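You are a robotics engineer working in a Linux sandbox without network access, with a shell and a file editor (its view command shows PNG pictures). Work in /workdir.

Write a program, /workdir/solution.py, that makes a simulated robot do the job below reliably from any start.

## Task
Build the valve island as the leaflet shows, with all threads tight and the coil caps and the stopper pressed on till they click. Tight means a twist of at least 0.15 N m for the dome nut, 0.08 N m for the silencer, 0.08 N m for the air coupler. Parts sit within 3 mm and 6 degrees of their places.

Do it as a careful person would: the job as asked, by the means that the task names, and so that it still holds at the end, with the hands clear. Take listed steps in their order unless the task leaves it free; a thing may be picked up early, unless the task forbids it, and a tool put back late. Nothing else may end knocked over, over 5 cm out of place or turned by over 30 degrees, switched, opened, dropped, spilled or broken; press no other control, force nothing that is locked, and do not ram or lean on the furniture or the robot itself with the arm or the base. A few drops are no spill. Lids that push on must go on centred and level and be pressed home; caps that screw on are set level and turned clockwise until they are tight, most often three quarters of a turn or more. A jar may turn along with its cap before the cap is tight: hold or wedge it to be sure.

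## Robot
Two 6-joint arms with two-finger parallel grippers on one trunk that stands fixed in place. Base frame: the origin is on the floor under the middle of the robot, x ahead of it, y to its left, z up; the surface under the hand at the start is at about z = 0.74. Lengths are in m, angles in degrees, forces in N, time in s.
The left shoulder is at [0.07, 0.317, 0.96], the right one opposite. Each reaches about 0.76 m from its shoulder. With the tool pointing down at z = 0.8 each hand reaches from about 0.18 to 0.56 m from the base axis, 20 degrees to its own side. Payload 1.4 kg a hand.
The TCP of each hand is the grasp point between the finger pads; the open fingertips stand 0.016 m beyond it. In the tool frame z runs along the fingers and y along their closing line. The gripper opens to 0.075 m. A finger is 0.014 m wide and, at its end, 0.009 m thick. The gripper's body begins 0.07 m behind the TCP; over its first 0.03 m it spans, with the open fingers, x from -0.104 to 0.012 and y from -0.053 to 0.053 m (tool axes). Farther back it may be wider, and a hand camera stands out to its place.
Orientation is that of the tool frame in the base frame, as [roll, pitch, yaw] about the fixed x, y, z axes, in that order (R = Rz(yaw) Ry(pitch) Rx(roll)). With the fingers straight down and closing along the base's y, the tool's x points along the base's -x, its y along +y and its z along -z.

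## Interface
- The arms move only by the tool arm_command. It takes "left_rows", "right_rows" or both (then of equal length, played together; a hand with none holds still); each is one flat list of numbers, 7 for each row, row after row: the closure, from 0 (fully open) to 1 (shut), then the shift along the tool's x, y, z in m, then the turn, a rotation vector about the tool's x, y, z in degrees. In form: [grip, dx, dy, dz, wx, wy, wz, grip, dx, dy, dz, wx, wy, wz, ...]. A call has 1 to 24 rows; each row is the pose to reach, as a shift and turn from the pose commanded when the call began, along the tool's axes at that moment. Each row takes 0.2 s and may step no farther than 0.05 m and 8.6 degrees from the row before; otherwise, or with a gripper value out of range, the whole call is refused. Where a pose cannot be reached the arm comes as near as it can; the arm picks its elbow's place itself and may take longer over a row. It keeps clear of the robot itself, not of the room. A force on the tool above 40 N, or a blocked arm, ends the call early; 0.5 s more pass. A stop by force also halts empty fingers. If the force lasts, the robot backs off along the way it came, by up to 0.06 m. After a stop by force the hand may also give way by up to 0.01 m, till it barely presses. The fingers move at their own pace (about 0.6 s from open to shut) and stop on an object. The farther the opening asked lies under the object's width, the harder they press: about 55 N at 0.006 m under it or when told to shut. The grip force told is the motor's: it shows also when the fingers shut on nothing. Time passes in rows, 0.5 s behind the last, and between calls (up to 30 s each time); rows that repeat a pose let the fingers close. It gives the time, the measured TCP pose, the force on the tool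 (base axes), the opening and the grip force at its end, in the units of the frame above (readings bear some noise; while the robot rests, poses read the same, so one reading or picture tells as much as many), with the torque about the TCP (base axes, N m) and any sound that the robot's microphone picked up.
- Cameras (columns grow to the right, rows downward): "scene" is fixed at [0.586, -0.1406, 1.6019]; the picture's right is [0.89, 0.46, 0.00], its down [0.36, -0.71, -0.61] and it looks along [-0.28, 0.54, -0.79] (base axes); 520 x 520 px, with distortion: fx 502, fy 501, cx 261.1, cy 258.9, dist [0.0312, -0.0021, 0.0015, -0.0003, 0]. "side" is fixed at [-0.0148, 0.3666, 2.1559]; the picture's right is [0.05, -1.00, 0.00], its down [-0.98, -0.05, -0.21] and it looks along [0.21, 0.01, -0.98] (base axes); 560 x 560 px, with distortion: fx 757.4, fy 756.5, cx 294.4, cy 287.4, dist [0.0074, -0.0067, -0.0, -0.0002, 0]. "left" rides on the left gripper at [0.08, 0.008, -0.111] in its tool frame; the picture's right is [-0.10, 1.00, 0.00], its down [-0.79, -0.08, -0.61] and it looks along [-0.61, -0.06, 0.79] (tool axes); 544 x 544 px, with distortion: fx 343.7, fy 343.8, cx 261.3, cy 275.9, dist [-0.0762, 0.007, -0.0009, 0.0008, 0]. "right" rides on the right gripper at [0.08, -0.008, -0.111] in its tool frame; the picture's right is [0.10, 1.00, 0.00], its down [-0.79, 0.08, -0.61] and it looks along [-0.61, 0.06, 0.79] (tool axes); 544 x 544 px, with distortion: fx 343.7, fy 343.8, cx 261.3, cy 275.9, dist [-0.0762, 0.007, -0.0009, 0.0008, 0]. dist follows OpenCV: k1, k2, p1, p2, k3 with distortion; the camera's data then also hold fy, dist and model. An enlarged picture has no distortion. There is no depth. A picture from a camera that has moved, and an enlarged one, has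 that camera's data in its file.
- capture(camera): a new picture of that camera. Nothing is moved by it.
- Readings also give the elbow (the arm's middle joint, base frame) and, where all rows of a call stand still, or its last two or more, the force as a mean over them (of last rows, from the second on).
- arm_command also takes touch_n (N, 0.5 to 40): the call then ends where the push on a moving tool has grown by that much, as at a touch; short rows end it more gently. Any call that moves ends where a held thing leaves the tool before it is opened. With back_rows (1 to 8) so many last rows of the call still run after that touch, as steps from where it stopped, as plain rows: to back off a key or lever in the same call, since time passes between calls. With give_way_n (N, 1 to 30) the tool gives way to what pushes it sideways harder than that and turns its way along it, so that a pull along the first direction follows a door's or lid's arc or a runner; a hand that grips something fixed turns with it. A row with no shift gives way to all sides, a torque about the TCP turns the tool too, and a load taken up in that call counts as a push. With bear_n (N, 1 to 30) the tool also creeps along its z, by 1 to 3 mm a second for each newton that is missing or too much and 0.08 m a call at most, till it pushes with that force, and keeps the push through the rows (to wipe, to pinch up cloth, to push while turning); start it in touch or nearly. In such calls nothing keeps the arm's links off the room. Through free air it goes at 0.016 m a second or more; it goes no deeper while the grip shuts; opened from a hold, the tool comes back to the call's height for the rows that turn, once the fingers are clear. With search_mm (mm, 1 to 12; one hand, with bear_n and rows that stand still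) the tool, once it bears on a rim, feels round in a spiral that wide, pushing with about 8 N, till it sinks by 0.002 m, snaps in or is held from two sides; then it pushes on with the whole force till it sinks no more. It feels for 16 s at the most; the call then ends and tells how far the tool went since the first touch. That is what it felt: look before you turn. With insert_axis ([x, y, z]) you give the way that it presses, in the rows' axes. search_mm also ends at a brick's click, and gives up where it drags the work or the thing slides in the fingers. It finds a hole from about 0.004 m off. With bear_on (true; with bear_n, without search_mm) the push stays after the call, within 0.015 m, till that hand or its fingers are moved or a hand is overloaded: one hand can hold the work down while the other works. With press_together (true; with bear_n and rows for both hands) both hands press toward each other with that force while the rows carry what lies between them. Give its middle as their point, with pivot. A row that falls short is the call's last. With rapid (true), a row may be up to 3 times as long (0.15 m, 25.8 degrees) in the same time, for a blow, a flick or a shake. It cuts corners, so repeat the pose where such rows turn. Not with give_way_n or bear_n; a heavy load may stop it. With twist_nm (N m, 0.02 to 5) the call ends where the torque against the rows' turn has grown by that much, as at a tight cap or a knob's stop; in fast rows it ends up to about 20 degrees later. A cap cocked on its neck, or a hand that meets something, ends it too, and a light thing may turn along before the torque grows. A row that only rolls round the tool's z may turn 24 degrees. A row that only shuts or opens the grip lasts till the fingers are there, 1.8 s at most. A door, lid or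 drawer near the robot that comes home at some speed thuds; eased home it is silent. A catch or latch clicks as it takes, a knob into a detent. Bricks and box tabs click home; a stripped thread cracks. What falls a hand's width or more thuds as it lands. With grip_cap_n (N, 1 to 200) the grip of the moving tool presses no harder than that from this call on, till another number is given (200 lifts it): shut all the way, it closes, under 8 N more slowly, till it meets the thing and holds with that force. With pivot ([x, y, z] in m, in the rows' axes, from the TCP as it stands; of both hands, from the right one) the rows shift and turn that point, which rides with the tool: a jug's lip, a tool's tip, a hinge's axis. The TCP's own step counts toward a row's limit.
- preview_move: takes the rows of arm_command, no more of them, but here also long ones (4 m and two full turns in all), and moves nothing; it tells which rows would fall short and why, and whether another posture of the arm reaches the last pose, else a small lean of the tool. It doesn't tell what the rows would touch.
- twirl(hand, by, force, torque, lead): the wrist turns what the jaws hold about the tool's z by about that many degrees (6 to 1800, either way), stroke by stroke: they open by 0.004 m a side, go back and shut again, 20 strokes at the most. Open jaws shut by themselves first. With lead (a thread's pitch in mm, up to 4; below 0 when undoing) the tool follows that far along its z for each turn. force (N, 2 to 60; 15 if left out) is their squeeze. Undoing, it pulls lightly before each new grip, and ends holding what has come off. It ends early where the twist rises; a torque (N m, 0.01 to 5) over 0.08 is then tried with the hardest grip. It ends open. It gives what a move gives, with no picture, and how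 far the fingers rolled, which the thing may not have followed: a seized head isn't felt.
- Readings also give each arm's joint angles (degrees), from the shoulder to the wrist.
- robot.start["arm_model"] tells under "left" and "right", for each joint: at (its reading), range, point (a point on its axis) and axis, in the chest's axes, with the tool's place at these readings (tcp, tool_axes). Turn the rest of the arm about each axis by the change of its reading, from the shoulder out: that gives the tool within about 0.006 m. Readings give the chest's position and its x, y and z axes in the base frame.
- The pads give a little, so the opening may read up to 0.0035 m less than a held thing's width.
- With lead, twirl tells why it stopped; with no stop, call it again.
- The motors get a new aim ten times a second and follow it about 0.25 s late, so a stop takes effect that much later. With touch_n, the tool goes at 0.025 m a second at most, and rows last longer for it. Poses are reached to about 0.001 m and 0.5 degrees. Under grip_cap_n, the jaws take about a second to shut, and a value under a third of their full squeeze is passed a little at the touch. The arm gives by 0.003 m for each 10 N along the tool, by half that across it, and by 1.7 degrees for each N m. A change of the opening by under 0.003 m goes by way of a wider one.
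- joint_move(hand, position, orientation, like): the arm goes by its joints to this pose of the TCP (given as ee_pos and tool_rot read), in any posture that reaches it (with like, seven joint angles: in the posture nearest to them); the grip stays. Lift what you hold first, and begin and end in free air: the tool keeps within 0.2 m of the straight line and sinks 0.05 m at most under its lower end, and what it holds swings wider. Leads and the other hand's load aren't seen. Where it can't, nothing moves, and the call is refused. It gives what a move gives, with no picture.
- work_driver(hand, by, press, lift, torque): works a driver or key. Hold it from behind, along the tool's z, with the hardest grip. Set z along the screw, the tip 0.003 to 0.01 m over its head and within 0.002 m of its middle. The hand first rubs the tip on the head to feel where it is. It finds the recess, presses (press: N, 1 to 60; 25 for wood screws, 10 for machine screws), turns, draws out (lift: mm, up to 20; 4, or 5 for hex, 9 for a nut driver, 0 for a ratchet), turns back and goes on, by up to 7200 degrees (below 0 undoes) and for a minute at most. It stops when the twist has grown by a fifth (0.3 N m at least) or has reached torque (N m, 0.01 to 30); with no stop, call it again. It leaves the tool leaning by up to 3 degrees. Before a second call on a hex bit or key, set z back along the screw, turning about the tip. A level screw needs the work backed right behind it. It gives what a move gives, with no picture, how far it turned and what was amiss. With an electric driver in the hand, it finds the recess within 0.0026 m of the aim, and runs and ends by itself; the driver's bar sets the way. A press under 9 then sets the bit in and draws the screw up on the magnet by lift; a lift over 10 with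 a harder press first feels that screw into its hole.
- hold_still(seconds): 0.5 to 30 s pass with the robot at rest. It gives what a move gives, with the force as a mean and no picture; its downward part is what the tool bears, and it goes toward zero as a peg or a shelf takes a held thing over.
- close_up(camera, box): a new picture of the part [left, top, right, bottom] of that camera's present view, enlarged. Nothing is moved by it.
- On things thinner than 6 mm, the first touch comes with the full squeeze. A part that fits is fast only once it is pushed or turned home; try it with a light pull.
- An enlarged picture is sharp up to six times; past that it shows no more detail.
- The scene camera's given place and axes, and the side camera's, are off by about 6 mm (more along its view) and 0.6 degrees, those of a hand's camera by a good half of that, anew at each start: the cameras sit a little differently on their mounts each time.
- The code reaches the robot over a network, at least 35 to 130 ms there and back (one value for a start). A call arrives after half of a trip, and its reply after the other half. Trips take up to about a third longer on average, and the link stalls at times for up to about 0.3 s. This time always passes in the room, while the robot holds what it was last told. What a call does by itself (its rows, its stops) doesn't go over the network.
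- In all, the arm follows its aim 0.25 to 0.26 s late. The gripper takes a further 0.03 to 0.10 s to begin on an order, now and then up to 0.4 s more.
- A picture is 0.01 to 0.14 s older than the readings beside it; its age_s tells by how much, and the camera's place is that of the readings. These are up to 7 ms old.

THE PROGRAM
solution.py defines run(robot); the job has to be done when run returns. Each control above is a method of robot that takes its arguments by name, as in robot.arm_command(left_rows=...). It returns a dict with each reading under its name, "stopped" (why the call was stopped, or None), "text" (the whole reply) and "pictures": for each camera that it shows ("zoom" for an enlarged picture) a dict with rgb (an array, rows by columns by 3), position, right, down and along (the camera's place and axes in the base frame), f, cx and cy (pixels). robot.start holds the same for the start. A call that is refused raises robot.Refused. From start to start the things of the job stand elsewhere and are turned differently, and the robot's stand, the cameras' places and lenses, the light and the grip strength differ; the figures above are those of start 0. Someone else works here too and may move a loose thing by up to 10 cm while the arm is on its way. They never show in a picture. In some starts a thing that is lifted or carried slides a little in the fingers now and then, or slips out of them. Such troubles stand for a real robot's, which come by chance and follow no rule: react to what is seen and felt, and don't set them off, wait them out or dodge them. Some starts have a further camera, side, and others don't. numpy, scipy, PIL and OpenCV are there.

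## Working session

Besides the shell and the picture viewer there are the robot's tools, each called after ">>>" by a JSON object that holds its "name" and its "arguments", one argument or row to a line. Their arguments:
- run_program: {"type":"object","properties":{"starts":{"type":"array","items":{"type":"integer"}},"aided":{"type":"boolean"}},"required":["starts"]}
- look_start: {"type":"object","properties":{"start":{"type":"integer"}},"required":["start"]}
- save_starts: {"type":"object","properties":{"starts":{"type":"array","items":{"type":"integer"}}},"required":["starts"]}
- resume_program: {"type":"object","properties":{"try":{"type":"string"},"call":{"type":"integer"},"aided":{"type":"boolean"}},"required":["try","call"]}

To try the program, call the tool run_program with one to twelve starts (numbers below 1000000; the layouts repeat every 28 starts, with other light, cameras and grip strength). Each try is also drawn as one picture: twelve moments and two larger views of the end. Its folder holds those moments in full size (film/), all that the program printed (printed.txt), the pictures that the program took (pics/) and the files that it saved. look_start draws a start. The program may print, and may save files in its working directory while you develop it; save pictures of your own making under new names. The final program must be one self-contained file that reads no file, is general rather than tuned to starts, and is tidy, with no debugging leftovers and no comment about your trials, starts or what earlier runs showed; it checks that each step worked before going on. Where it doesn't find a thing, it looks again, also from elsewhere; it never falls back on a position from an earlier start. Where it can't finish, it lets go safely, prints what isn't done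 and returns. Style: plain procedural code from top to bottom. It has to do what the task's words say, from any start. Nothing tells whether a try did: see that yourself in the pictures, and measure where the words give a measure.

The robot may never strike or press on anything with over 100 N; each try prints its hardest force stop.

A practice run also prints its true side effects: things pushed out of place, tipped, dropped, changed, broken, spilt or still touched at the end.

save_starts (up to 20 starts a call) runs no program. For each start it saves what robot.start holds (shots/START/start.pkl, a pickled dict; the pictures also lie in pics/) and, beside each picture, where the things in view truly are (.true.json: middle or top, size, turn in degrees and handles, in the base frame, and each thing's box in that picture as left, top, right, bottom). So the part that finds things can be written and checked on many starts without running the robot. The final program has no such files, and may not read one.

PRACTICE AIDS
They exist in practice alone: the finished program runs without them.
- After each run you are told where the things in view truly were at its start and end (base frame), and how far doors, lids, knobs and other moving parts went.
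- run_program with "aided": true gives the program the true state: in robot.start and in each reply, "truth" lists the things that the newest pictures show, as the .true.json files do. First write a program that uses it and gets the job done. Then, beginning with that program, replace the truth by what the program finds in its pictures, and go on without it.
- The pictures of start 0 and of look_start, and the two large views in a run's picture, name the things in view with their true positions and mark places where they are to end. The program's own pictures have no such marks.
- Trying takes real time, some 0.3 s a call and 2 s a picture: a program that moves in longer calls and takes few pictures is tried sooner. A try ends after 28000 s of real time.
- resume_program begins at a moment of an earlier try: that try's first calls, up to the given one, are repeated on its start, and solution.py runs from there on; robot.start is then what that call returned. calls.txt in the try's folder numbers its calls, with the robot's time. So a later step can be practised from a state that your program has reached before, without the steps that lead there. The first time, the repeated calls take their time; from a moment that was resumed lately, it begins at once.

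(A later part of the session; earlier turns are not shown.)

```bash
cd /workdir; wc -l src/*.py dev/exp6.py dev/exp8.py dev/rig.py; cat src/a_geometry.py src/b_shapes.py
```

```text
   167 src/a_geometry.py
   147 src/b_shapes.py
    42 src/c_colours.py
   350 src/d_vision.py
   151 src/e_calibration.py
   141 src/f_motion.py
   266 src/g_finding.py
   178 src/h_looking.py
   215 src/i_routes.py
   196 src/j_grasps.py
   153 src/k_handling.py
    22 src/l_mounting.py
    18 src/n_job.py
    33 dev/exp6.py
    38 dev/exp8.py
    77 dev/rig.py
  2194 total
"""Builds the valve island with two soft arms, guided by the cameras on the hands.

The program calibrates each arm against the manifold, finds the parts by matching
solid models to its pictures, plans grasps that suit both the pick and the fit,
and checks each part on the manifold before it goes on to the next.
"""
import itertools
import time
from types import SimpleNamespace as Record

import cv2
import numpy as np
from scipy.spatial.transform import Rotation

MM = 1e-3
DEG = np.pi / 180
TABLE = 0.74
UP = np.array([0.0, 0.0, 1.0])


# ---------------------------------------------------------------- poses

def turn(axis, angle):
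    """Rotation about the x (0), y (1) or z (2) axis."""
    c, s = np.cos(angle), np.sin(angle)
    if axis == 0:
        return np.array([[1, 0, 0], [0, c, -s], [0, s, c]])
    if axis == 1:
        return np.array([[c, 0, s], [0, 1, 0], [-s, 0, c]])
    return np.array([[c, -s, 0], [s, c, 0], [0, 0, 1]])


def pose(R=np.eye(3), p=(0, 0, 0)):
    T = np.eye(4)
    T[:3, :3] = R
    T[:3, 3] = p
    return T


def inverse(T):
    return pose(T[:3, :3].T, -T[:3, :3].T @ T[:3, 3])


def apply(T, points):
    return points @ T[:3, :3].T + T[:3, 3]


def shift(x):
    """The pose for a shift and a rotation vector."""
    return pose(cv2.Rodrigues(np.array(x[3:6], float))[0], x[:3])


def unshift(T):
    return np.concatenate([T[:3, 3], Rotation.from_matrix(T[:3, :3]).as_rotvec()])


def moved(T, step):
    return pose(T[:3, :3], T[:3, 3] + step)


def spun(T, angle, centre=None):
    """T turned about the vertical through centre."""
    centre = T[:3, 3] if centre is None else centre
    R = turn(2, angle)
    return pose(R @ T[:3, :3], centre + R @ (T[:3, 3] - centre))


def norm(v):
    return np.sqrt((np.asarray(v) ** 2).sum(-1))


def slope(function, x, columns=None):
    """Jacobian of a function by finite differences."""
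    base = function(x)
    J = np.zeros((len(base), len(x)))
    for k in range(len(x)) if columns is None else columns:
        step = x.copy()
        step[k] += 1e-5
        J[:, k] = (function(step) - base) / 1e-5
    return J


def spread_about(T, centre, doubt):
    """The covariance, in a pose's own frame, of shifts along the base axes and turns about them through centre."""
    own = inverse(T) @ pose(p=centre)
    A = slope(lambda x: unshift(own @ shift(x) @ inverse(own)), np.zeros(6)) * doubt
    return A @ A.T


# ---------------------------------------------------------------- the arms

SIDE = {"left": 1, "right": -1}
LOWEST = np.array([-125, -80, 21, -88, -88, -118]) * DEG
HIGHEST = np.array([125, 115, 170, 88, 88, 118]) * DEG
STIFFNESS = np.array([80.0, 80, 80, 10, 10, 10])
FINGERS_DOWN = np.diag([-1.0, 1, -1])
UPPER_ARM = 0.264
FOREARM = np.array([0.245, 0, 0.06])
WRIST = 0.0741
WRIST_TO_TCP = np.array([-0.044, 0, -0.1662])
FULL_OPENING = 0.075


def shoulder(hand):
    return np.array([0.06, 0.3 * SIDE[hand], 0.96])


def linkage(hand, q):
    """The TCP's pose, and each joint's axis and a point on it."""
    heading = turn(2, q[0])
    upper = heading @ turn(1, q[1])
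    fore = upper @ turn(1, q[2] - np.pi / 2)
    pitch = fore @ turn(1, q[3] - np.pi / 2)
    roll = pitch @ turn(0, q[4]) @ turn(2, q[5])
    p0 = shoulder(hand)
    p1 = p0 + heading[:, 0] * 0.02
    p2 = p1 + upper[:, 2] * UPPER_ARM
    p3 = p2 + fore @ FOREARM
    p4 = p3 - pitch[:, 2] * WRIST
    axes = np.array([UP, heading[:, 1], heading[:, 1], heading[:, 1], pitch[:, 0], roll[:, 2]])
    return pose(roll @ FINGERS_DOWN, p4 + roll @ WRIST_TO_TCP), axes, np.array([p0, p1, p2, p3, p4, p4])


def forward(hand, q):
    return linkage(hand, q)[0]


def jacobian(hand, q):
    T, axes, points = linkage(hand, q)
    return np.vstack([np.cross(axes, T[:3, 3] - points).T, axes.T])


def backward(hand, T):
    """Joint angles for one TCP pose or for many; the elbow is straight where it is out of reach."""
    R = T[..., :3, :3] @ FINGERS_DOWN
    wrist = T[..., :3, 3] - R @ WRIST_TO_TCP - shoulder(hand)
    heading = np.arctan2(wrist[..., 1], wrist[..., 0])
    c, s = np.cos(heading)[..., None], np.sin(heading)[..., None]
    ahead, across = c * R[..., 0, :] + s * R[..., 1, :], c * R[..., 1, :] - s * R[..., 0, :]
    pitch = np.arctan2(ahead[..., 2], R[..., 2, 2])
    out = np.hypot(wrist[..., 0], wrist[..., 1]) - 0.02 + WRIST * np.sin(pitch)
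    up = wrist[..., 2] + WRIST * np.cos(pitch)
    fore = norm(FOREARM)
    bend = np.arccos(np.clip((out ** 2 + up ** 2 - UPPER_ARM ** 2 - fore ** 2) / (2 * UPPER_ARM * fore), -1, 1))
    lift = np.arctan2(out, up) - np.arctan2(fore * np.sin(bend), UPPER_ARM + fore * np.cos(bend))
    elbow = bend + np.arctan2(FOREARM[2], FOREARM[0])
    return np.stack([heading, lift, elbow, pitch + np.pi - lift - elbow,
                     -np.arcsin(np.clip(across[..., 2], -1, 1)), np.arctan2(across[..., 0], across[..., 1])], -1)


def weight_torque(q):
    """Torque of the arm's own weight on each joint, for one posture or for many."""
    lift, fore, pitch = q[..., 1], q[..., 1] + q[..., 2] - np.pi / 2, q[..., 1] + q[..., 2] + q[..., 3] - np.pi
    wrist = 0.147 * np.cos(pitch) - np.sin(pitch) * (1.02 + 0.55 * np.cos(q[..., 4]))
    elbow = wrist + 20.6 * (FOREARM[0] * np.cos(fore) + FOREARM[2] * np.sin(fore))
    return np.stack([0 * lift, elbow + 8.16 * np.sin(lift), elbow, wrist,
                     -0.55 * np.sin(q[..., 4]) * np.cos(pitch), 0 * lift], -1)


def joints_read(reply, hand):
    q, side = np.array(reply[hand + "_joint angles"]) * DEG, SIDE[hand]
    return np.array([-side * q[0], q[1], q[3], q[4], side * (q[5] - np.pi / 2), side * q[6]])


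def pointing(p, yaw, tilt=0.0):
    """Fingers down at p, the camera looking toward yaw; a positive tilt raises its gaze."""
    return pose(turn(2, yaw) @ turn(1, -tilt) @ FINGERS_DOWN, p)


# ---------------------------------------------------------------- solid models (given in mm)

def circle(n, phase=0.0):
    angle = phase + np.arange(n) * 2 * np.pi / n
    return np.c_[np.cos(angle), np.sin(angle)]


def prism(lower, upper, z0, z1, stuff, holes=(), round_=None):
    """A convex solid between two outlines. A hole is (x, y, radius, height of its floor)."""
    a = np.c_[lower, np.full(len(lower), z0)] * MM
    b = np.c_[upper, np.full(len(upper), z1)] * MM
    sides = np.cross(np.roll(a, -1, 0) - a, b - a)
    sides /= norm(sides)[:, None]
    corners = np.vstack([a, b])
    middle = corners.mean(0)
    return Record(a=a, b=b, z0=z0 * MM, z1=z1 * MM, stuff=stuff, round=round_, corners=corners, middle=middle,
                  normals=np.vstack([UP, -UP, sides]), offsets=np.r_[z1 * MM, -z0 * MM, (sides * a).sum(1)],
                  holes=np.array(holes, float).reshape(-1, 4) * MM, radius=norm(corners - middle).max())


def rectangle(x0, x1, y0, y1):
    return np.array([[x0, y0], [x1, y0], [x1, y1], [x0, y1]], float)


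def block(x0, x1, y0, y1, z0, z1, stuff, holes=()):
    return prism(rectangle(x0, x1, y0, y1), rectangle(x0, x1, y0, y1), z0, z1, stuff, holes)


def cone(r0, r1, z0, z1, stuff, at=(0, 0), bore=None):
    rim = circle(20) * 1.006
    holes = [(*at, *bore)] if bore else ()
    return prism(at + rim * r0, at + rim * r1, z0, z1, stuff, holes, np.array([*at, r0, r1]) * MM)


def hexagon(across_flats, z0, z1, stuff):
    outline = circle(6) * across_flats / np.sqrt(3)
    return prism(outline, outline, z0, z1, stuff)


def model(solids, sign=(), symmetry=1, lying=()):
    """sign: the stuffs that betray the thing; lying: the own directions that may point up, besides z."""
    corners = np.vstack([s.corners for s in solids])
    middle = (corners.min(0) + corners.max(0)) / 2
    parting = np.zeros((len(solids), len(solids), 4))
    for (i, a), (j, b) in itertools.permutations(enumerate(solids), 2):
        normals, offsets = np.vstack([a.normals, -b.normals]), np.r_[a.offsets, -b.offsets]
        k = ((b.corners @ normals.T).min(0) - (a.corners @ normals.T).max(0)).argmax()
        parting[i, j] = *normals[k], offsets[k]
    rims = [(i, np.c_[(x, y) + r * circle(12), np.full(12, z)], z == s.z1)
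            for i, s in enumerate(solids) for x, y, r, floor in s.holes
            for z in (s.z1, s.z0)[:1 + (floor <= s.z0)] if r > 0]
    return Record(solids=solids, sign=sign, symmetry=symmetry, lying=np.array(lying, float).reshape(-1, 3),
                  corners=corners, middle=middle, radius=norm(corners - middle).max(), parting=parting, rims=rims,
                  points=np.vstack([corners] + [rim for _, rim, _ in rims]),
                  ends=np.cumsum([0] + [len(s.corners) for s in solids] + [12] * len(rims)))


PLATE = 24
STATIONS = (-46, 0, 46)
STUDS = ((-80, -12), (80, -12))
VENTS = ((118, -22), (118, 22))
AIR_IN = (-118, -22)
FITTING = (-118, 22)
ROUND = 0

MODELS = {
    "manifold": model(
        [block(-135, 135, -42, 42, 0, PLATE, "alu",
               [(x, y, 2.5, PLATE - 1) for x in STATIONS for y in (-20, -12, -4)]
               + [(x, y, 5, PLATE - 10) for x, y in (*VENTS, AIR_IN)]),
         block(-60, 60, 25, 41, PLATE, PLATE + 2, "alu")]
        + [cone(2.45, tip, low, high, "steel", (x, y)) for x in STATIONS for y in (-30, 6)
           for tip, low, high in ((2.45, PLATE, 34.7), (1.25, 34.7, 36))]
        + [cone(*sizes, "steel", at) for at in STUDS for sizes in ((6, 6, PLATE, 56), (2.9, 2.9, 56, 69.8), (2.9, 2, 69.8, 72.2))]
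        + [cone(7.7, 7.7, PLATE, 35.5, "brass", FITTING), cone(7.8, 7.8, 35.5, 37.5, "blue", FITTING, (4.25, 36))],
        sign=["blue"]),
    "gasket": model(
        [block(-12, 12, -24, 24, 0, 3, "green",
               [(0, y, 2.95, 0) for y in (-18, 18)] + [(0, y, 2.2, 0) for y in (-8, 0, 8)])],
        sign=["green"], symmetry=2),
    "valve": model(
        [block(-11, 11, -24, 24, 0, 30, "white"), block(-11, 11, 24, 50, 0, 11.8, "blue"),
         cone(4.4, 4.4, 11.8, 46.8, "brass", (0, 37)), cone(4.4, 3.4, 46.8, 48, "brass", (0, 37))],
        sign=["blue"], lying=[(1, 0, 0), (-1, 0, 0), (0, 1, 0)]),
    "bar": model(
        [block(-89, 89, -8, 8, 0, 8, "black", [(x, 0, 3.35, 0) for x in (-80, 80)])],
        sign=["black"], symmetry=2, lying=[(0, 1, 0)]),
    "nut": model(
        [cone(7, 7, 0, 1.1, "brass"), hexagon(10, 1.1, 9.3, "brass"),
         cone(4.7, 3.7, 9.3, 11.8, "brass"), cone(3.7, 1.5, 11.8, 13, "brass")],
        sign=["brass"], symmetry=6, lying=[(0, 1, 0.25)]),
    "coil": model(
        [block(-11, 11, -12, 12, 0, 26, "black", [(0, 0, 4.9, 0)]), block(-9.4, 9.4, 12, 24, 4.5, 22.3, "amber")],
        sign=["amber"], lying=[(1, 0, 0), (0, 1, 0)]),
    "cap": model(
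        [cone(9, 9, 0, 12, "orange"), cone(9, 8, 12, 13, "orange")],
        sign=["orange"], symmetry=ROUND, lying=[(0, 1, 0)]),
    "silencer": model(
        [cone(4.4, 4.4, 0, 6, "brass"), hexagon(17, 6, 15, "brass"),
         cone(8, 6.8, 15, 36, "copper"), cone(6.8, 5, 36, 38, "copper")],
        sign=["copper"], symmetry=6, lying=[(0, 1, 0.06)]),
    "coupler": model(
        [cone(4.5, 4.5, 0, 6, "brass"), hexagon(17, 6, 15, "brass"),
         cone(8.5, 8.5, 15, 17.6, "steel"), cone(10.9, 10.9, 17.6, 41.5, "steel", bore=(5, 30))],
        sign=["brass"], symmetry=6, lying=[(0, 1, 0)]),
    "stopper": model(
        [cone(3.9, 3.9, 0, 11, "red"), cone(7.5, 7.5, 11, 26, "red")],
        sign=["red"], symmetry=ROUND, lying=[(0, 1, 0), (0, 0, -1)]),
    "long rest": model(
        [block(-64, 64, -20, 20, 0, 6, "wood")] + [block(x, x + 8, -20, 20, 6, 14, "wood") for x in (-64, 56)],
        sign=["wood"], symmetry=2),
    "wide rest": model(
        [block(-60, 60, -25, 25, 0, 6, "wood")] + [block(x, x + 8, -25, 25, 6, 12, "wood") for x in (-60, -4, 52)],
        sign=["wood"], symmetry=2),
    "holder": model(
        [block(-96, 96, -20, 20, 0, 16, "slate", [(x, 0, 5, 5) for x in (-76.5, -25.5, 25.5, 76.5)])],
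        sign=["slate"], symmetry=2),
    "driver": model(
        [cone(6.7, 6.7, 0, 26, "steel"), cone(3.8, 3.8, 26, 127, "steel"), cone(11.5, 12.5, 127, 149, "green"),
         cone(12.5, 16.3, 149, 175, "rubber"), cone(16.3, 16.7, 175, 211, "rubber"), cone(16.7, 11.5, 211, 229, "green")],
        sign=["rubber"], symmetry=ROUND, lying=[(0, 1, -0.055)]),
    "leaflet": model(
        [prism(rectangle(-211, 211, 0, 220), rectangle(-211, 211, 150, 152), 0, 260, "white")],
        sign=["white"]),
}


def finger(side, width):
    """One finger in the tool frame, from its tip back to the carriage."""
    sections = [(15.3, -6, 5.6, 0, 1.9), (0, -14, 6.2, 0.5, 5.8), (-12, -27, 6.6, 1, 10),
                (-28, -47, 7.2, 1.6, 15.5), (-44, -95, 8, 2.2, 21), (-54, -95, 8.5, 2.6, 24), (-72, -95, 8.5, 2.6, 24)]
    outlines = [rectangle(x0, x1, *sorted(side * (width / 2 / MM + np.array([y0, y1]))))
                for _, x0, x1, y0, y1 in sections]
    return [prism(outlines[k + 1], outlines[k], sections[k + 1][0], sections[k][0], "black")
            for k in range(len(sections) - 1)]


def gripper(width):
    """The solids of the gripper that its own camera sees; the fingertips come first."""
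    near, far = finger(1, width), finger(-1, width)
    carriage = block(-2, 9, -width / 2 / MM - 24, width / 2 / MM + 24, -76, -62, "black")
    return [near[0], far[0], *near[1:], *far[1:], carriage, block(-104, 12, -54, 54, -200, -72, "black")]


PLATFORM_TILES = [model([block(x, x + 85, y, y + 87, 793, 869, "black")]) for x in (-85, 0, 85) for y in range(-435, 435, 87)]
```

```bash
cd /workdir; cat src/c_colours.py src/d_vision.py
```

```text
# Colour clusters of each stuff, against the table: weight, brightness and two hues, and the root of their covariance.
COLOURS = {
    "table": [(0.01, -1.03, 0.12, -0.23, 0.28, 0.00, 0.17, -0.03, -0.11, 0.16),
              (0.19, -0.71, -0.02, -0.03, 0.23, 0.01, 0.12, 0.02, -0.01, 0.12),
              (2.30, -0.06, -0.01, 0.00, 0.17, 0.00, 0.09, 0.00, -0.01, 0.08)],
    "floor": [(1.00, 0.03, 0.59, 0.06, 0.18, -0.03, 0.10, -0.02, 0.00, 0.10)],
    "hole": [(0.40, -1.63, 0.14, -0.10, 0.18, 0.00, 0.24, -0.03, -0.01, 0.22),
             (0.60, -0.96, 0.10, -0.34, 0.23, 0.02, 0.16, 0.00, 0.01, 0.15)],
    "alu": [(0.13, -0.45, 0.00, -0.16, 0.28, 0.00, 0.11, -0.02, -0.01, 0.10),
            (0.63, 0.17, 0.18, -0.29, 0.15, 0.00, 0.08, 0.01, -0.01, 0.11),
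            (0.23, 0.33, 0.24, -0.11, 0.17, 0.02, 0.09, 0.05, 0.01, 0.10)],
    "steel": [(0.49, -0.48, 0.06, -0.28, 0.20, -0.02, 0.13, 0.06, -0.04, 0.14),
              (0.05, -0.43, 0.43, 0.33, 0.16, -0.03, 0.21, -0.10, 0.32, 0.36),
              (0.46, -0.07, 0.18, -0.28, 0.31, 0.03, 0.10, 0.07, 0.02, 0.12)],
    "white": [(0.50, -0.11, 0.30, 0.22, 0.27, 0.01, 0.09, 0.00, 0.01, 0.10),
              (0.50, 0.34, 0.29, 0.09, 0.12, 0.01, 0.12, -0.01, 0.06, 0.12)],
    "blue": [(0.14, -0.72, -0.70, -1.42, 0.36, 0.09, 0.31, 0.06, 0.22, 0.17),
             (0.86, -0.60, -1.38, -1.94, 0.29, 0.01, 0.29, 0.01, 0.15, 0.09)],
    "brass": [(0.19, -0.67, 1.01, 1.63, 0.25, 0.00, 0.17, 0.03, 0.19, 0.23),
              (0.75, -0.68, 1.32, 2.27, 0.21, 0.00, 0.12, 0.06, 0.09, 0.14),
              (0.07, -0.01, 1.03, 2.17, 0.18, -0.08, 0.18, -0.03, 0.09, 0.20)],
    "green": [(0.18, -0.94, -2.00, 1.53, 0.25, -0.02, 0.28, 0.02, -0.20, 0.10),
              (0.73, -0.42, -2.15, 1.65, 0.15, 0.14, 0.21, -0.10, -0.14, 0.08),
              (0.09, -0.42, -1.78, 1.82, 0.21, 0.11, 0.18, -0.08, -0.13, 0.09)],
    "black": [(0.03, -1.10, 0.75, 0.52, 0.21, 0.07, 0.26, 0.11, 0.35, 0.25),
              (0.36, -1.16, 0.09, -0.10, 0.22, -0.01, 0.17, 0.00, -0.02, 0.15),
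              (0.62, -0.83, 0.20, -0.35, 0.21, 0.03, 0.13, 0.01, -0.04, 0.16)],
    "amber": [(0.75, -0.38, 1.64, 2.25, 0.26, -0.01, 0.11, 0.05, 0.07, 0.14),
              (0.25, -0.43, 1.35, 1.68, 0.34, -0.04, 0.21, -0.02, 0.27, 0.15)],
    "orange": [(0.42, -0.83, 2.31, 1.82, 0.20, 0.05, 0.17, 0.13, 0.26, 0.15),
               (0.58, -0.31, 2.33, 2.09, 0.14, -0.03, 0.12, -0.06, 0.11, 0.18)],
    "copper": [(0.92, -0.36, 1.79, 2.01, 0.21, -0.01, 0.08, 0.04, 0.02, 0.09),
               (0.08, -0.28, 1.56, 1.66, 0.18, -0.01, 0.14, 0.04, 0.13, 0.14)],
    "red": [(1.00, -0.73, 2.63, 0.20, 0.26, 0.04, 0.21, -0.01, 0.05, 0.14)],
    "wood": [(0.25, -0.57, 1.23, 1.48, 0.25, -0.01, 0.18, 0.01, 0.18, 0.13),
             (0.75, 0.01, 1.14, 1.46, 0.14, -0.06, 0.17, -0.06, 0.06, 0.12)],
    "rubber": [(1.00, -0.66, 0.50, 0.25, 0.18, 0.02, 0.11, 0.01, -0.01, 0.13)],
    "slate": [(0.20, -0.73, -0.02, -0.32, 0.17, -0.01, 0.11, -0.01, -0.01, 0.14),
              (0.80, -0.31, 0.01, -0.43, 0.11, 0.01, 0.09, 0.02, -0.01, 0.10)],
}


# ---------------------------------------------------------------- pictures

STUFFS = {name: k for k, name in enumerate(COLOURS)}
SHADE_BINS = np.array([[-2.8, 1.2, 32], [-2.0, 3.6, 56], [-3.0, 3.6, 56]])
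CHROMA_KNEE = 0.12


def colour_table():
    """For each stuff and each binned colour: how well it fits, from 0 to 1 for the stuff that fits best."""
    axes = [low + (np.arange(n) + 0.5) * (high - low) / n for low, high, n in SHADE_BINS]
    colours = np.stack(np.meshgrid(*axes, indexing="ij"), -1).reshape(-1, 3)
    density = np.zeros((len(COLOURS), len(colours)), np.float32)
    for k, clusters in enumerate(COLOURS.values()):
        for weight, *numbers in clusters:
            root = np.zeros((3, 3))
            root[np.tril_indices(3)] = numbers[3:]
            offset = (colours - numbers[:3]) @ np.linalg.inv(root).T
            density[k] += weight / np.diag(root).prod() * (1 + (offset ** 2).sum(1) / 8) ** -5.5
    return density / np.maximum(density.max(0), 1e-3)


FITS = colour_table()
LOG_FITS = np.log(FITS + 0.03)


def shades(rgb, table_colour):
    """Brightness and two hues of each pixel, as measured against the table's colour."""
    u = np.log((np.asarray(rgb, np.float32) / np.float32(table_colour)) + 0.06) - np.float32(np.log(1.06))
    return np.stack([u.mean(-1), np.arcsinh((u[..., 0] - u[..., 1]) / CHROMA_KNEE),
                     np.arcsinh((u[..., 1] - u[..., 2]) / CHROMA_KNEE)], -1)


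def colour_codes(rgb, table_colour):
    low, high, n = SHADE_BINS.T.astype(np.float32)
    k = np.clip((shades(rgb, table_colour) - low) / (high - low) * n, 0, n - 1).astype(np.int32)
    return (k[..., 0] * int(n[1]) + k[..., 1]) * int(n[2]) + k[..., 2]


def view_of(picture):
    """A picture with its camera: pose in the base frame, lens, and a mask of the pixels to pass over."""
    u, _, vt = np.linalg.svd(np.array([picture["right"], picture["down"], picture["along"]]).T)
    rgb = np.ascontiguousarray(picture["rgb"], np.uint8)
    return Record(pose=pose(u @ vt, picture["position"]), rgb=rgb, hidden=np.zeros(rgb.shape[:2], np.uint8),
                  f=np.array([picture["f"], picture.get("fy", picture["f"])]), c=np.array([picture["cx"], picture["cy"]]),
                  dist=np.array(picture.get("dist", np.zeros(5)), float), table=None)


def project(view, points):
    """Pixels of points given in the camera's frame."""
    z = np.maximum(points[..., 2], 1e-2)
    x, y = points[..., 0] / z, points[..., 1] / z
    if view.dist.any():
        k1, k2, p1, p2, k3 = view.dist
        r = np.minimum(x * x + y * y, 2.0)
        gain = 1 + r * (k1 + r * (k2 + r * k3))
        x, y = x * gain + p1 * 2 * x * y + p2 * (r + 2 * x * x), y * gain + p1 * (r + 2 * y * y) + p2 * 2 * x * y
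    return np.clip(np.stack([x, y], -1) * view.f + view.c, -2e4, 2e4)


def pixels_of(view, points):
    return project(view, apply(inverse(view.pose), points))


def rays_of(view, pixels):
    """Unit rays through pixels, in the camera's frame."""
    plain = ((np.asarray(pixels, float).reshape(-1, 2) - view.c) / view.f).reshape(-1, 1, 2)
    rays = np.c_[cv2.undistortPoints(plain, np.eye(3), view.dist).reshape(-1, 2), np.ones(len(plain))]
    return rays / norm(rays)[:, None]


def on_level(view, pixels, height):
    """Where the rays through pixels meet a level plane."""
    rays = rays_of(view, pixels) @ view.pose[:3, :3].T
    return view.pose[:3, 3] + rays * ((height - view.pose[2, 3]) / np.minimum(rays[:, 2:], -1e-3))


def in_sight(view, pixels, border=0):
    rows, columns = view.hidden.shape
    inside = (pixels >= border).all(-1) & (pixels < [columns - 1 - border, rows - 1 - border]).all(-1)
    x, y = np.clip(pixels[..., 0], 0, columns - 1), np.clip(pixels[..., 1], 0, rows - 1)
    return inside & (view.hidden[y.astype(int), x.astype(int)] == 0)


def sample(image, pixels):
    pixels = pixels.astype(np.float32)
    return cv2.remap(image, pixels[..., 0], pixels[..., 1], cv2.INTER_LINEAR, borderMode=cv2.BORDER_REPLICATE)


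def cut_out(view, low, high, scale):
    """The part of a view between two pixels, at another scale; what lies outside of it is masked."""
    size = tuple(int(n) for n in np.maximum(np.ceil((high - low) * scale), 2))
    warp = np.c_[np.eye(2) * scale, -low * scale]
    first = np.clip(low - 8, 0, np.array(view.hidden.shape[::-1]) - 2).astype(int)
    last = np.maximum(high + 8, first + 2).astype(int)
    rgb = view.rgb[first[1]:last[1], first[0]:last[0]]
    if scale < 0.8:
        rgb = cv2.GaussianBlur(rgb, (0, 0), 0.4 / scale)
    rgb = cv2.warpAffine(rgb, np.c_[np.eye(2) * scale, (first - low) * scale], size, borderMode=cv2.BORDER_REPLICATE)
    hidden = cv2.warpAffine(view.hidden, warp, size, flags=cv2.INTER_NEAREST, borderValue=1)
    return Record(pose=view.pose, rgb=rgb, hidden=hidden, f=view.f * scale, c=(view.c - low) * scale,
                  dist=view.dist, table=view.table)


def paint(canvas, view, shape, T, value=None):
    """Draws a model at the pose T, each pixel holding the number of its stuff."""
    T = inverse(view.pose) @ T
    points = apply(T, shape.points)
    if points[:, 2].max() < 0.02:
        return canvas
    pixels = np.round(project(view, points) * 16).astype(np.int32)
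    eye = -T[:3, 3] @ T[:3, :3]
    in_front = shape.parting[..., :3] @ eye > shape.parting[..., 3]
    for i in np.argsort(-in_front.sum(1)):
        solid = shape.solids[i]
        outline = cv2.convexHull(pixels[shape.ends[i]:shape.ends[i + 1]])
        cv2.fillConvexPoly(canvas, outline, value or STUFFS[solid.stuff], cv2.LINE_8, 4)
        for k, (owner, _, on_top) in enumerate(shape.rims if len(solid.holes) and not value else (), len(shape.solids)):
            if owner == i and (eye[2] > solid.z1 if on_top else eye[2] < solid.z0):
                cv2.fillConvexPoly(canvas, pixels[shape.ends[k]:shape.ends[k + 1]], STUFFS["hole"], cv2.LINE_8, 4)
    return canvas


def paint_things(view, things):
    canvas = np.zeros(view.hidden.shape, np.uint8)
    low = lambda thing: apply(thing.pose, MODELS[thing.kind].corners)[:, 2].min()
    for thing in sorted(things, key=lambda t: 20 * low(t) - norm(t.pose[:3, 3] - view.pose[:3, 3])):
        shape = MODELS[thing.kind]
        middle = apply(inverse(view.pose) @ thing.pose, shape.middle)
        reach = 2.5 * shape.radius * view.f[0] / max(middle[2], 0.01)
        pixel = project(view, middle)
        if (pixel > -reach).all() and (pixel < np.array(canvas.shape[::-1]) + reach).all():
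            paint(canvas, view, shape, thing.pose)
    return canvas


# ---------------------------------------------------------------- matching a model by its colours

def evidence_near(view, shape, middle, reach, others, extra=0.0):
    """A patch round a place, with each pixel's vote for each stuff as against what is known to be there."""
    at = apply(inverse(view.pose), middle)
    per_metre = view.f[0] * norm(at) / max(at[2], 0.02) ** 2
    scale = min(1.5, np.clip(shape.radius / (1.3 * MM), 17, 60) / (shape.radius * per_metre))
    half = (1.15 * shape.radius + reach + extra) * per_metre + 5 / scale
    centre, size = project(view, at), np.array(view.hidden.shape[::-1])
    slack = reach * per_metre + 5 / scale
    patch = cut_out(view, np.clip(centre - half, -slack, size), np.clip(centre + half, 0, size + slack), scale)
    codes = colour_codes(patch.rgb, patch.table)
    known = paint_things(patch, others)
    plain = np.maximum(LOG_FITS[STUFFS["table"], codes], LOG_FITS[STUFFS["floor"], codes] - 1)
    votes = LOG_FITS[:, codes] - np.where(known > 0, np.maximum(LOG_FITS[known, codes], plain), plain) - 0.6
    votes = np.where(known > 0, np.maximum(votes, -1.0), votes)
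    votes[:, patch.hidden > 0] = -0.1
    patch.votes, patch.codes, patch.known, patch.per_metre = votes.astype(np.float32), codes, known, per_metre * scale
    return patch


def slide(patch, shape, T, reach):
    """The best place for a pose within some pixels of where it is; gives the votes won and the pose."""
    rows, columns = patch.hidden.shape
    canvas = paint(np.zeros((rows, columns), np.uint8), patch, shape, T)
    canvas[:reach] = canvas[-reach:] = canvas[:, :reach] = canvas[:, -reach:] = 0
    inside = np.flatnonzero(canvas)
    if not len(inside):
        return -1e9, T
    stride = 1 + reach // 7
    dx, dy = (grid.ravel() for grid in np.meshgrid(*[np.arange(-(reach // stride), reach // stride + 1) * stride] * 2))
    cells = canvas.ravel()[inside].astype(np.int32) * (rows * columns) + inside
    thin = 1 + len(cells) * len(dx) // 150000 * 2
    scores = patch.votes.ravel()[cells[::thin] + (dy * columns + dx)[:, None]].sum(1) * thin
    k = scores.argmax()
    if dx[k] or dy[k]:
        middle = apply(T, shape.middle)
        T = moved(T, on_level(patch, pixels_of(patch, middle) + [dx[k], dy[k]], middle[2])[0] - middle)
    return float(scores[k]), T


def match(patch, shape, starts, reach, spread, rounds):
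    """Slides each start over the patch, then varies the best in height, tilt and turn by about spread."""
    score, T = max((slide(patch, shape, T, max(int(reach * patch.per_metre), 2)) for T in starts), key=lambda r: r[0])
    score, T = slide(patch, shape, T, 2)
    random = np.random.default_rng(0)
    spread, total = np.asarray(spread, float), np.zeros(4)
    toll = 0.01 * abs(score)
    for k in range(rounds):
        step = random.normal(size=4) * (random.random(4) < 0.6) * 0.7 * 0.15 ** (k / rounds)
        middle = apply(T, shape.middle)
        rise, *angles = step * spread
        ray = middle - patch.pose[:3, 3]
        trial = pose(p=middle + ray * rise / min(ray[2], -0.3 * norm(ray))) @ shift([0, 0, 0, *angles]) @ moved(T, -middle)
        won, trial = slide(patch, shape, trial, 2)
        if won - toll * ((total + step) ** 2).sum() > score - toll * (total ** 2).sum():
            score, T, total = won, trial, total + step
    return score, T


def judge(patch, shape, T):
    """How much of a model is in plain view, how well its colours fit, and how far they spill past its outline."""
    canvas = paint(np.zeros(patch.hidden.shape, np.uint8), patch, shape, T)
    whole = cv2.contourArea(cv2.convexHull(pixels_of(patch, apply(T, shape.corners)).astype(np.float32)))
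    fits = FITS[canvas, patch.codes]
    covered = (patch.known > 0) & (FITS[patch.known, patch.codes] >= fits)
    open_ = (canvas > 0) & (patch.hidden == 0) & ~covered
    if open_.sum() < 12:
        return Record(seen=0.0, fit=0.0, spill=1.0, worth=0.0)
    kernel = np.ones((3, 3), np.uint8)
    ring = (cv2.dilate(canvas, kernel, iterations=4) > 0) & (cv2.dilate(canvas, kernel, iterations=1) == 0)
    spill = (patch.votes[STUFFS[shape.sign[0]]][ring] > 1.5).mean() if ring.any() else 0.0
    votes = patch.votes[(canvas[canvas > 0],) + np.nonzero(canvas)].sum()
    return Record(seen=open_.sum() / max(whole, (canvas > 0).sum()), fit=np.sqrt(fits[open_]).mean(), spill=spill,
                  worth=votes / (patch.per_metre * MM) ** 2)


# ---------------------------------------------------------------- fitting a model to edges

def cast(bodies, rays):
    """Depth, and (body, solid, face) of what each ray hits. A body is (pose in the camera's frame, solids)."""
    depth, label = np.full(len(rays), np.inf), np.full((len(rays), 3), -1)
    for i, (T, solids) in enumerate(bodies):
        eye, directions = -T[:3, 3] @ T[:3, :3], rays @ T[:3, :3]
        for j, solid in enumerate(solids):
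            to_middle = solid.middle - eye
            clear = to_middle @ to_middle - solid.radius ** 2
            k = np.flatnonzero(directions @ to_middle > np.sqrt(clear)) if clear > 0 else np.arange(len(rays))
            if not len(k):
                continue
            facing = directions[k] @ solid.normals.T
            t = (solid.offsets - solid.normals @ eye) / np.where(facing == 0, 1e-12, facing)
            entries = np.where(facing < 0, t, -np.inf)
            face, near = entries.argmax(1), entries.max(1)
            hit = (near < np.where(facing >= 0, t, np.inf).min(1)) & (near > 0) & (near < depth[k])
            if solid.round is not None:
                face = np.minimum(face, 2)
            for x, y, r, floor in solid.holes:
                top = norm(eye[:2] + directions[k, :2] * t[:, :1] - [x, y]) < r
                bottom = (norm(eye[:2] + directions[k, :2] * t[:, 1:2] - [x, y]) < r) & (floor <= solid.z0)
                face = np.where((top & (face == 0)) | (bottom & (face == 1)), 99, face)
                hit &= ~(top & bottom)
            k = k[hit]
            depth[k] = near[hit]
            label[k] = np.c_[np.full(len(k), i), np.full(len(k), j), face[hit]]
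    return depth, label


def outline(solid, eye, step):
    """Points, with their tangents, on all lines of a solid that may show as edges."""
    lines, circles = [], []
    if solid.round is None:
        for k in range(len(solid.a)):
            lines += [(solid.a[k - 1], solid.a[k]), (solid.b[k - 1], solid.b[k]), (solid.a[k], solid.b[k])]
    else:
        x, y, r0, r1 = solid.round
        circles += [(x, y, r0, solid.z0), (x, y, r1, solid.z1)]
        at_eye = r0 + (r1 - r0) * (eye[2] - solid.z0) / (solid.z1 - solid.z0)
        half = np.arccos(np.clip(at_eye / (np.hypot(eye[0] - x, eye[1] - y) + 1e-9), -0.999, 0.999))
        for angle in np.arctan2(eye[1] - y, eye[0] - x) + np.array([-half, half]):
            c, s = np.cos(angle), np.sin(angle)
            lines.append((np.array([x + r0 * c, y + r0 * s, solid.z0]), np.array([x + r1 * c, y + r1 * s, solid.z1])))
    for x, y, r, floor in solid.holes:
        circles += [(x, y, r, z) for z in (solid.z1, solid.z0)[:1 + (floor <= solid.z0)]]
    points, tangents = [], []
    for a, b in lines:
        n = max(int(norm(b - a) / step), 1)
        points.append(a + (b - a) * ((np.arange(n) + 0.5) / n)[:, None])
        tangents.append(np.tile((b - a) / norm(b - a), (n, 1)))
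    for x, y, r, z in circles:
        rim = circle(max(int(2 * np.pi * r / step), 10))
        points.append(np.c_[(x, y) + r * rim, np.full(len(rim), z)])
        tangents.append(np.c_[-rim[:, 1], rim[:, 0], np.zeros(len(rim))])
    return np.vstack(points), np.vstack(tangents)


def visible_edges(view, T, solids, others, count=None):
    """The edge points of a model that the camera should see, each with the stuff on its two sides."""
    eye = inverse(T)[:3, 3]
    parts = [outline(s, eye, 4 * norm(eye - s.middle) / view.f[0]) for s in solids[:count]]
    owner = np.concatenate([np.full(len(p), j) for j, (p, _) in enumerate(parts)])
    points, tangents = np.vstack([p for p, _ in parts]), np.vstack([t for _, t in parts])
    seen = apply(T, points)
    pixels = project(view, seen)
    keep = (seen[:, 2] > 0.02) & in_sight(view, pixels, 3)
    if keep.sum() < 8:
        return None
    points, tangents, owner, seen, pixels = (a[keep] for a in (points, tangents, owner, seen, pixels))
    along = project(view, apply(T, points + 1e-4 * tangents)) - pixels
    across = np.c_[-along[:, 1], along[:, 0]] / (norm(along)[:, None] + 1e-12)
    aside = across * np.maximum(1.2, 2.5e-4 * view.f[0] / seen[:, 2])[:, None]
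    depth, label = cast([(T, solids), *others], rays_of(view, np.vstack([pixels - aside, pixels + aside])))
    depth, label = depth.reshape(2, -1), label.reshape(2, -1, 3)
    own = (label[..., 0] == 0) & (label[..., 1] == owner)
    nearest = norm(seen) - 2 * MM
    bulge = np.array([0 if s.round is None else s.round[2] / 2 for s in solids])[owner]
    keep = (label[0] != label[1]).any(1) & own.any(0) & (own | (depth > nearest)).all(0) & (depth > nearest - bulge).all(0)
    if keep.sum() < 8:
        return None
    flip = ~own[0] | (own[1] & (label[0, :, 2] > label[1, :, 2]))
    across[flip] *= -1
    outer = np.where(flip[:, None], label[0], label[1])
    stuffs = np.array([STUFFS[s.stuff] for s in solids] + [0])
    hole = (outer[:, 0] == 0) & (outer[:, 2] == 99)
    same = (outer[:, 0] == 0) & (stuffs[np.where(outer[:, 0] == 0, outer[:, 1], -1)] == stuffs[owner])
    return Record(points=points[keep], pixels=pixels[keep], across=across[keep], stuff=stuffs[owner][keep],
                  hole=hole[keep], same=same[keep])


def find_steps(view, edges, reach):
    """Looks across each edge for steps in colour, and rates them by their strength and by the stuff inside."""
    offsets = np.arange(-reach - 3, reach + 3.01, 0.5)
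    line = edges.pixels[:, None] + offsets[None, :, None] * edges.across[:, None]
    along = np.c_[edges.across[:, 1], -edges.across[:, 0]][:, None]
    image = view.rgb.astype(np.float32)
    colours = sum(sample(image, line + k * along) for k in (-1, 0, 1)) / 3
    change = colours[:, 8:-4] - colours[:, 4:-8]
    strength = norm(change) / (colours[:, 6:-6].mean(2) * 0.25 + 0.2 * np.mean(view.table))
    strength *= ~edges.hole[:, None] | (change.sum(2) < 0)
    before, here, after = strength[:, :-2], strength[:, 1:-1], strength[:, 2:]
    fine = np.clip(0.5 * (before - after) / np.minimum(before - 2 * here + after, -1e-6), -0.5, 0.5)
    fits = np.sqrt(FITS[edges.stuff[:, None], colour_codes(colours, view.table)])
    inside, outside = fits[:, 2:-12], fits[:, 12:-2]
    likely = (0.2 + 0.8 * inside) * np.where(edges.same[:, None], 1, 1 - 0.6 * outside)
    edges.at = offsets[7:-7] + fine / 2
    edges.score = ((here > before) & (here >= after)) * here ** 2 / (here ** 2 + 0.09) * np.sqrt(np.minimum(here, 2) / 2) * likely
    return edges


def fit_edges(view, T, solids, others, prior, start, blur, count=None):
    """Moves a model (pose T in the camera's frame) onto the picture's edges, held by a prior about start.

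    Gives the pose, the information and pull of the edges there, and the share of edges that were found.
    """
    for blurs in ([blur] * 3 + [blur * 0.7] * 3, np.geomspace(max(blur * 0.6, 1), 1, 6), [1, 0.8, 0.8, 0.8]):
        edges = visible_edges(view, T, solids, others, count)
        if edges is None:
            return None
        find_steps(view, edges, int(2.5 * blurs[0]) + 1)
        misfit = lambda x: ((project(view, apply(T @ shift(x), edges.points)) - edges.pixels) * edges.across).sum(1)
        x, home = np.zeros(6), unshift(inverse(T) @ start)
        J = slope(misfit, x)
        for sigma in blurs:
            gaps = edges.at - misfit(x)[:, None]
            votes = edges.score * np.exp(-0.5 * (gaps / sigma) ** 2)
            total = votes.sum(1)
            gap, found = (votes * gaps).sum(1) / (total + 1e-9), total / (total + 0.1)
            weight = found * np.where(edges.hole, 2, 1) / sigma ** 2 / 4
            H, pull = J.T @ (J * weight[:, None]), J.T @ (weight * gap)
            step = np.linalg.solve(H + prior, pull + prior @ (home - x))
            x += step
        T = T @ shift(x)
    return Record(pose=T, H=H, pull=pull - H @ step, quality=np.average(found, weights=0.05 + (edges.hole | ~edges.same)), support=found.sum(), edges=edges)
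```

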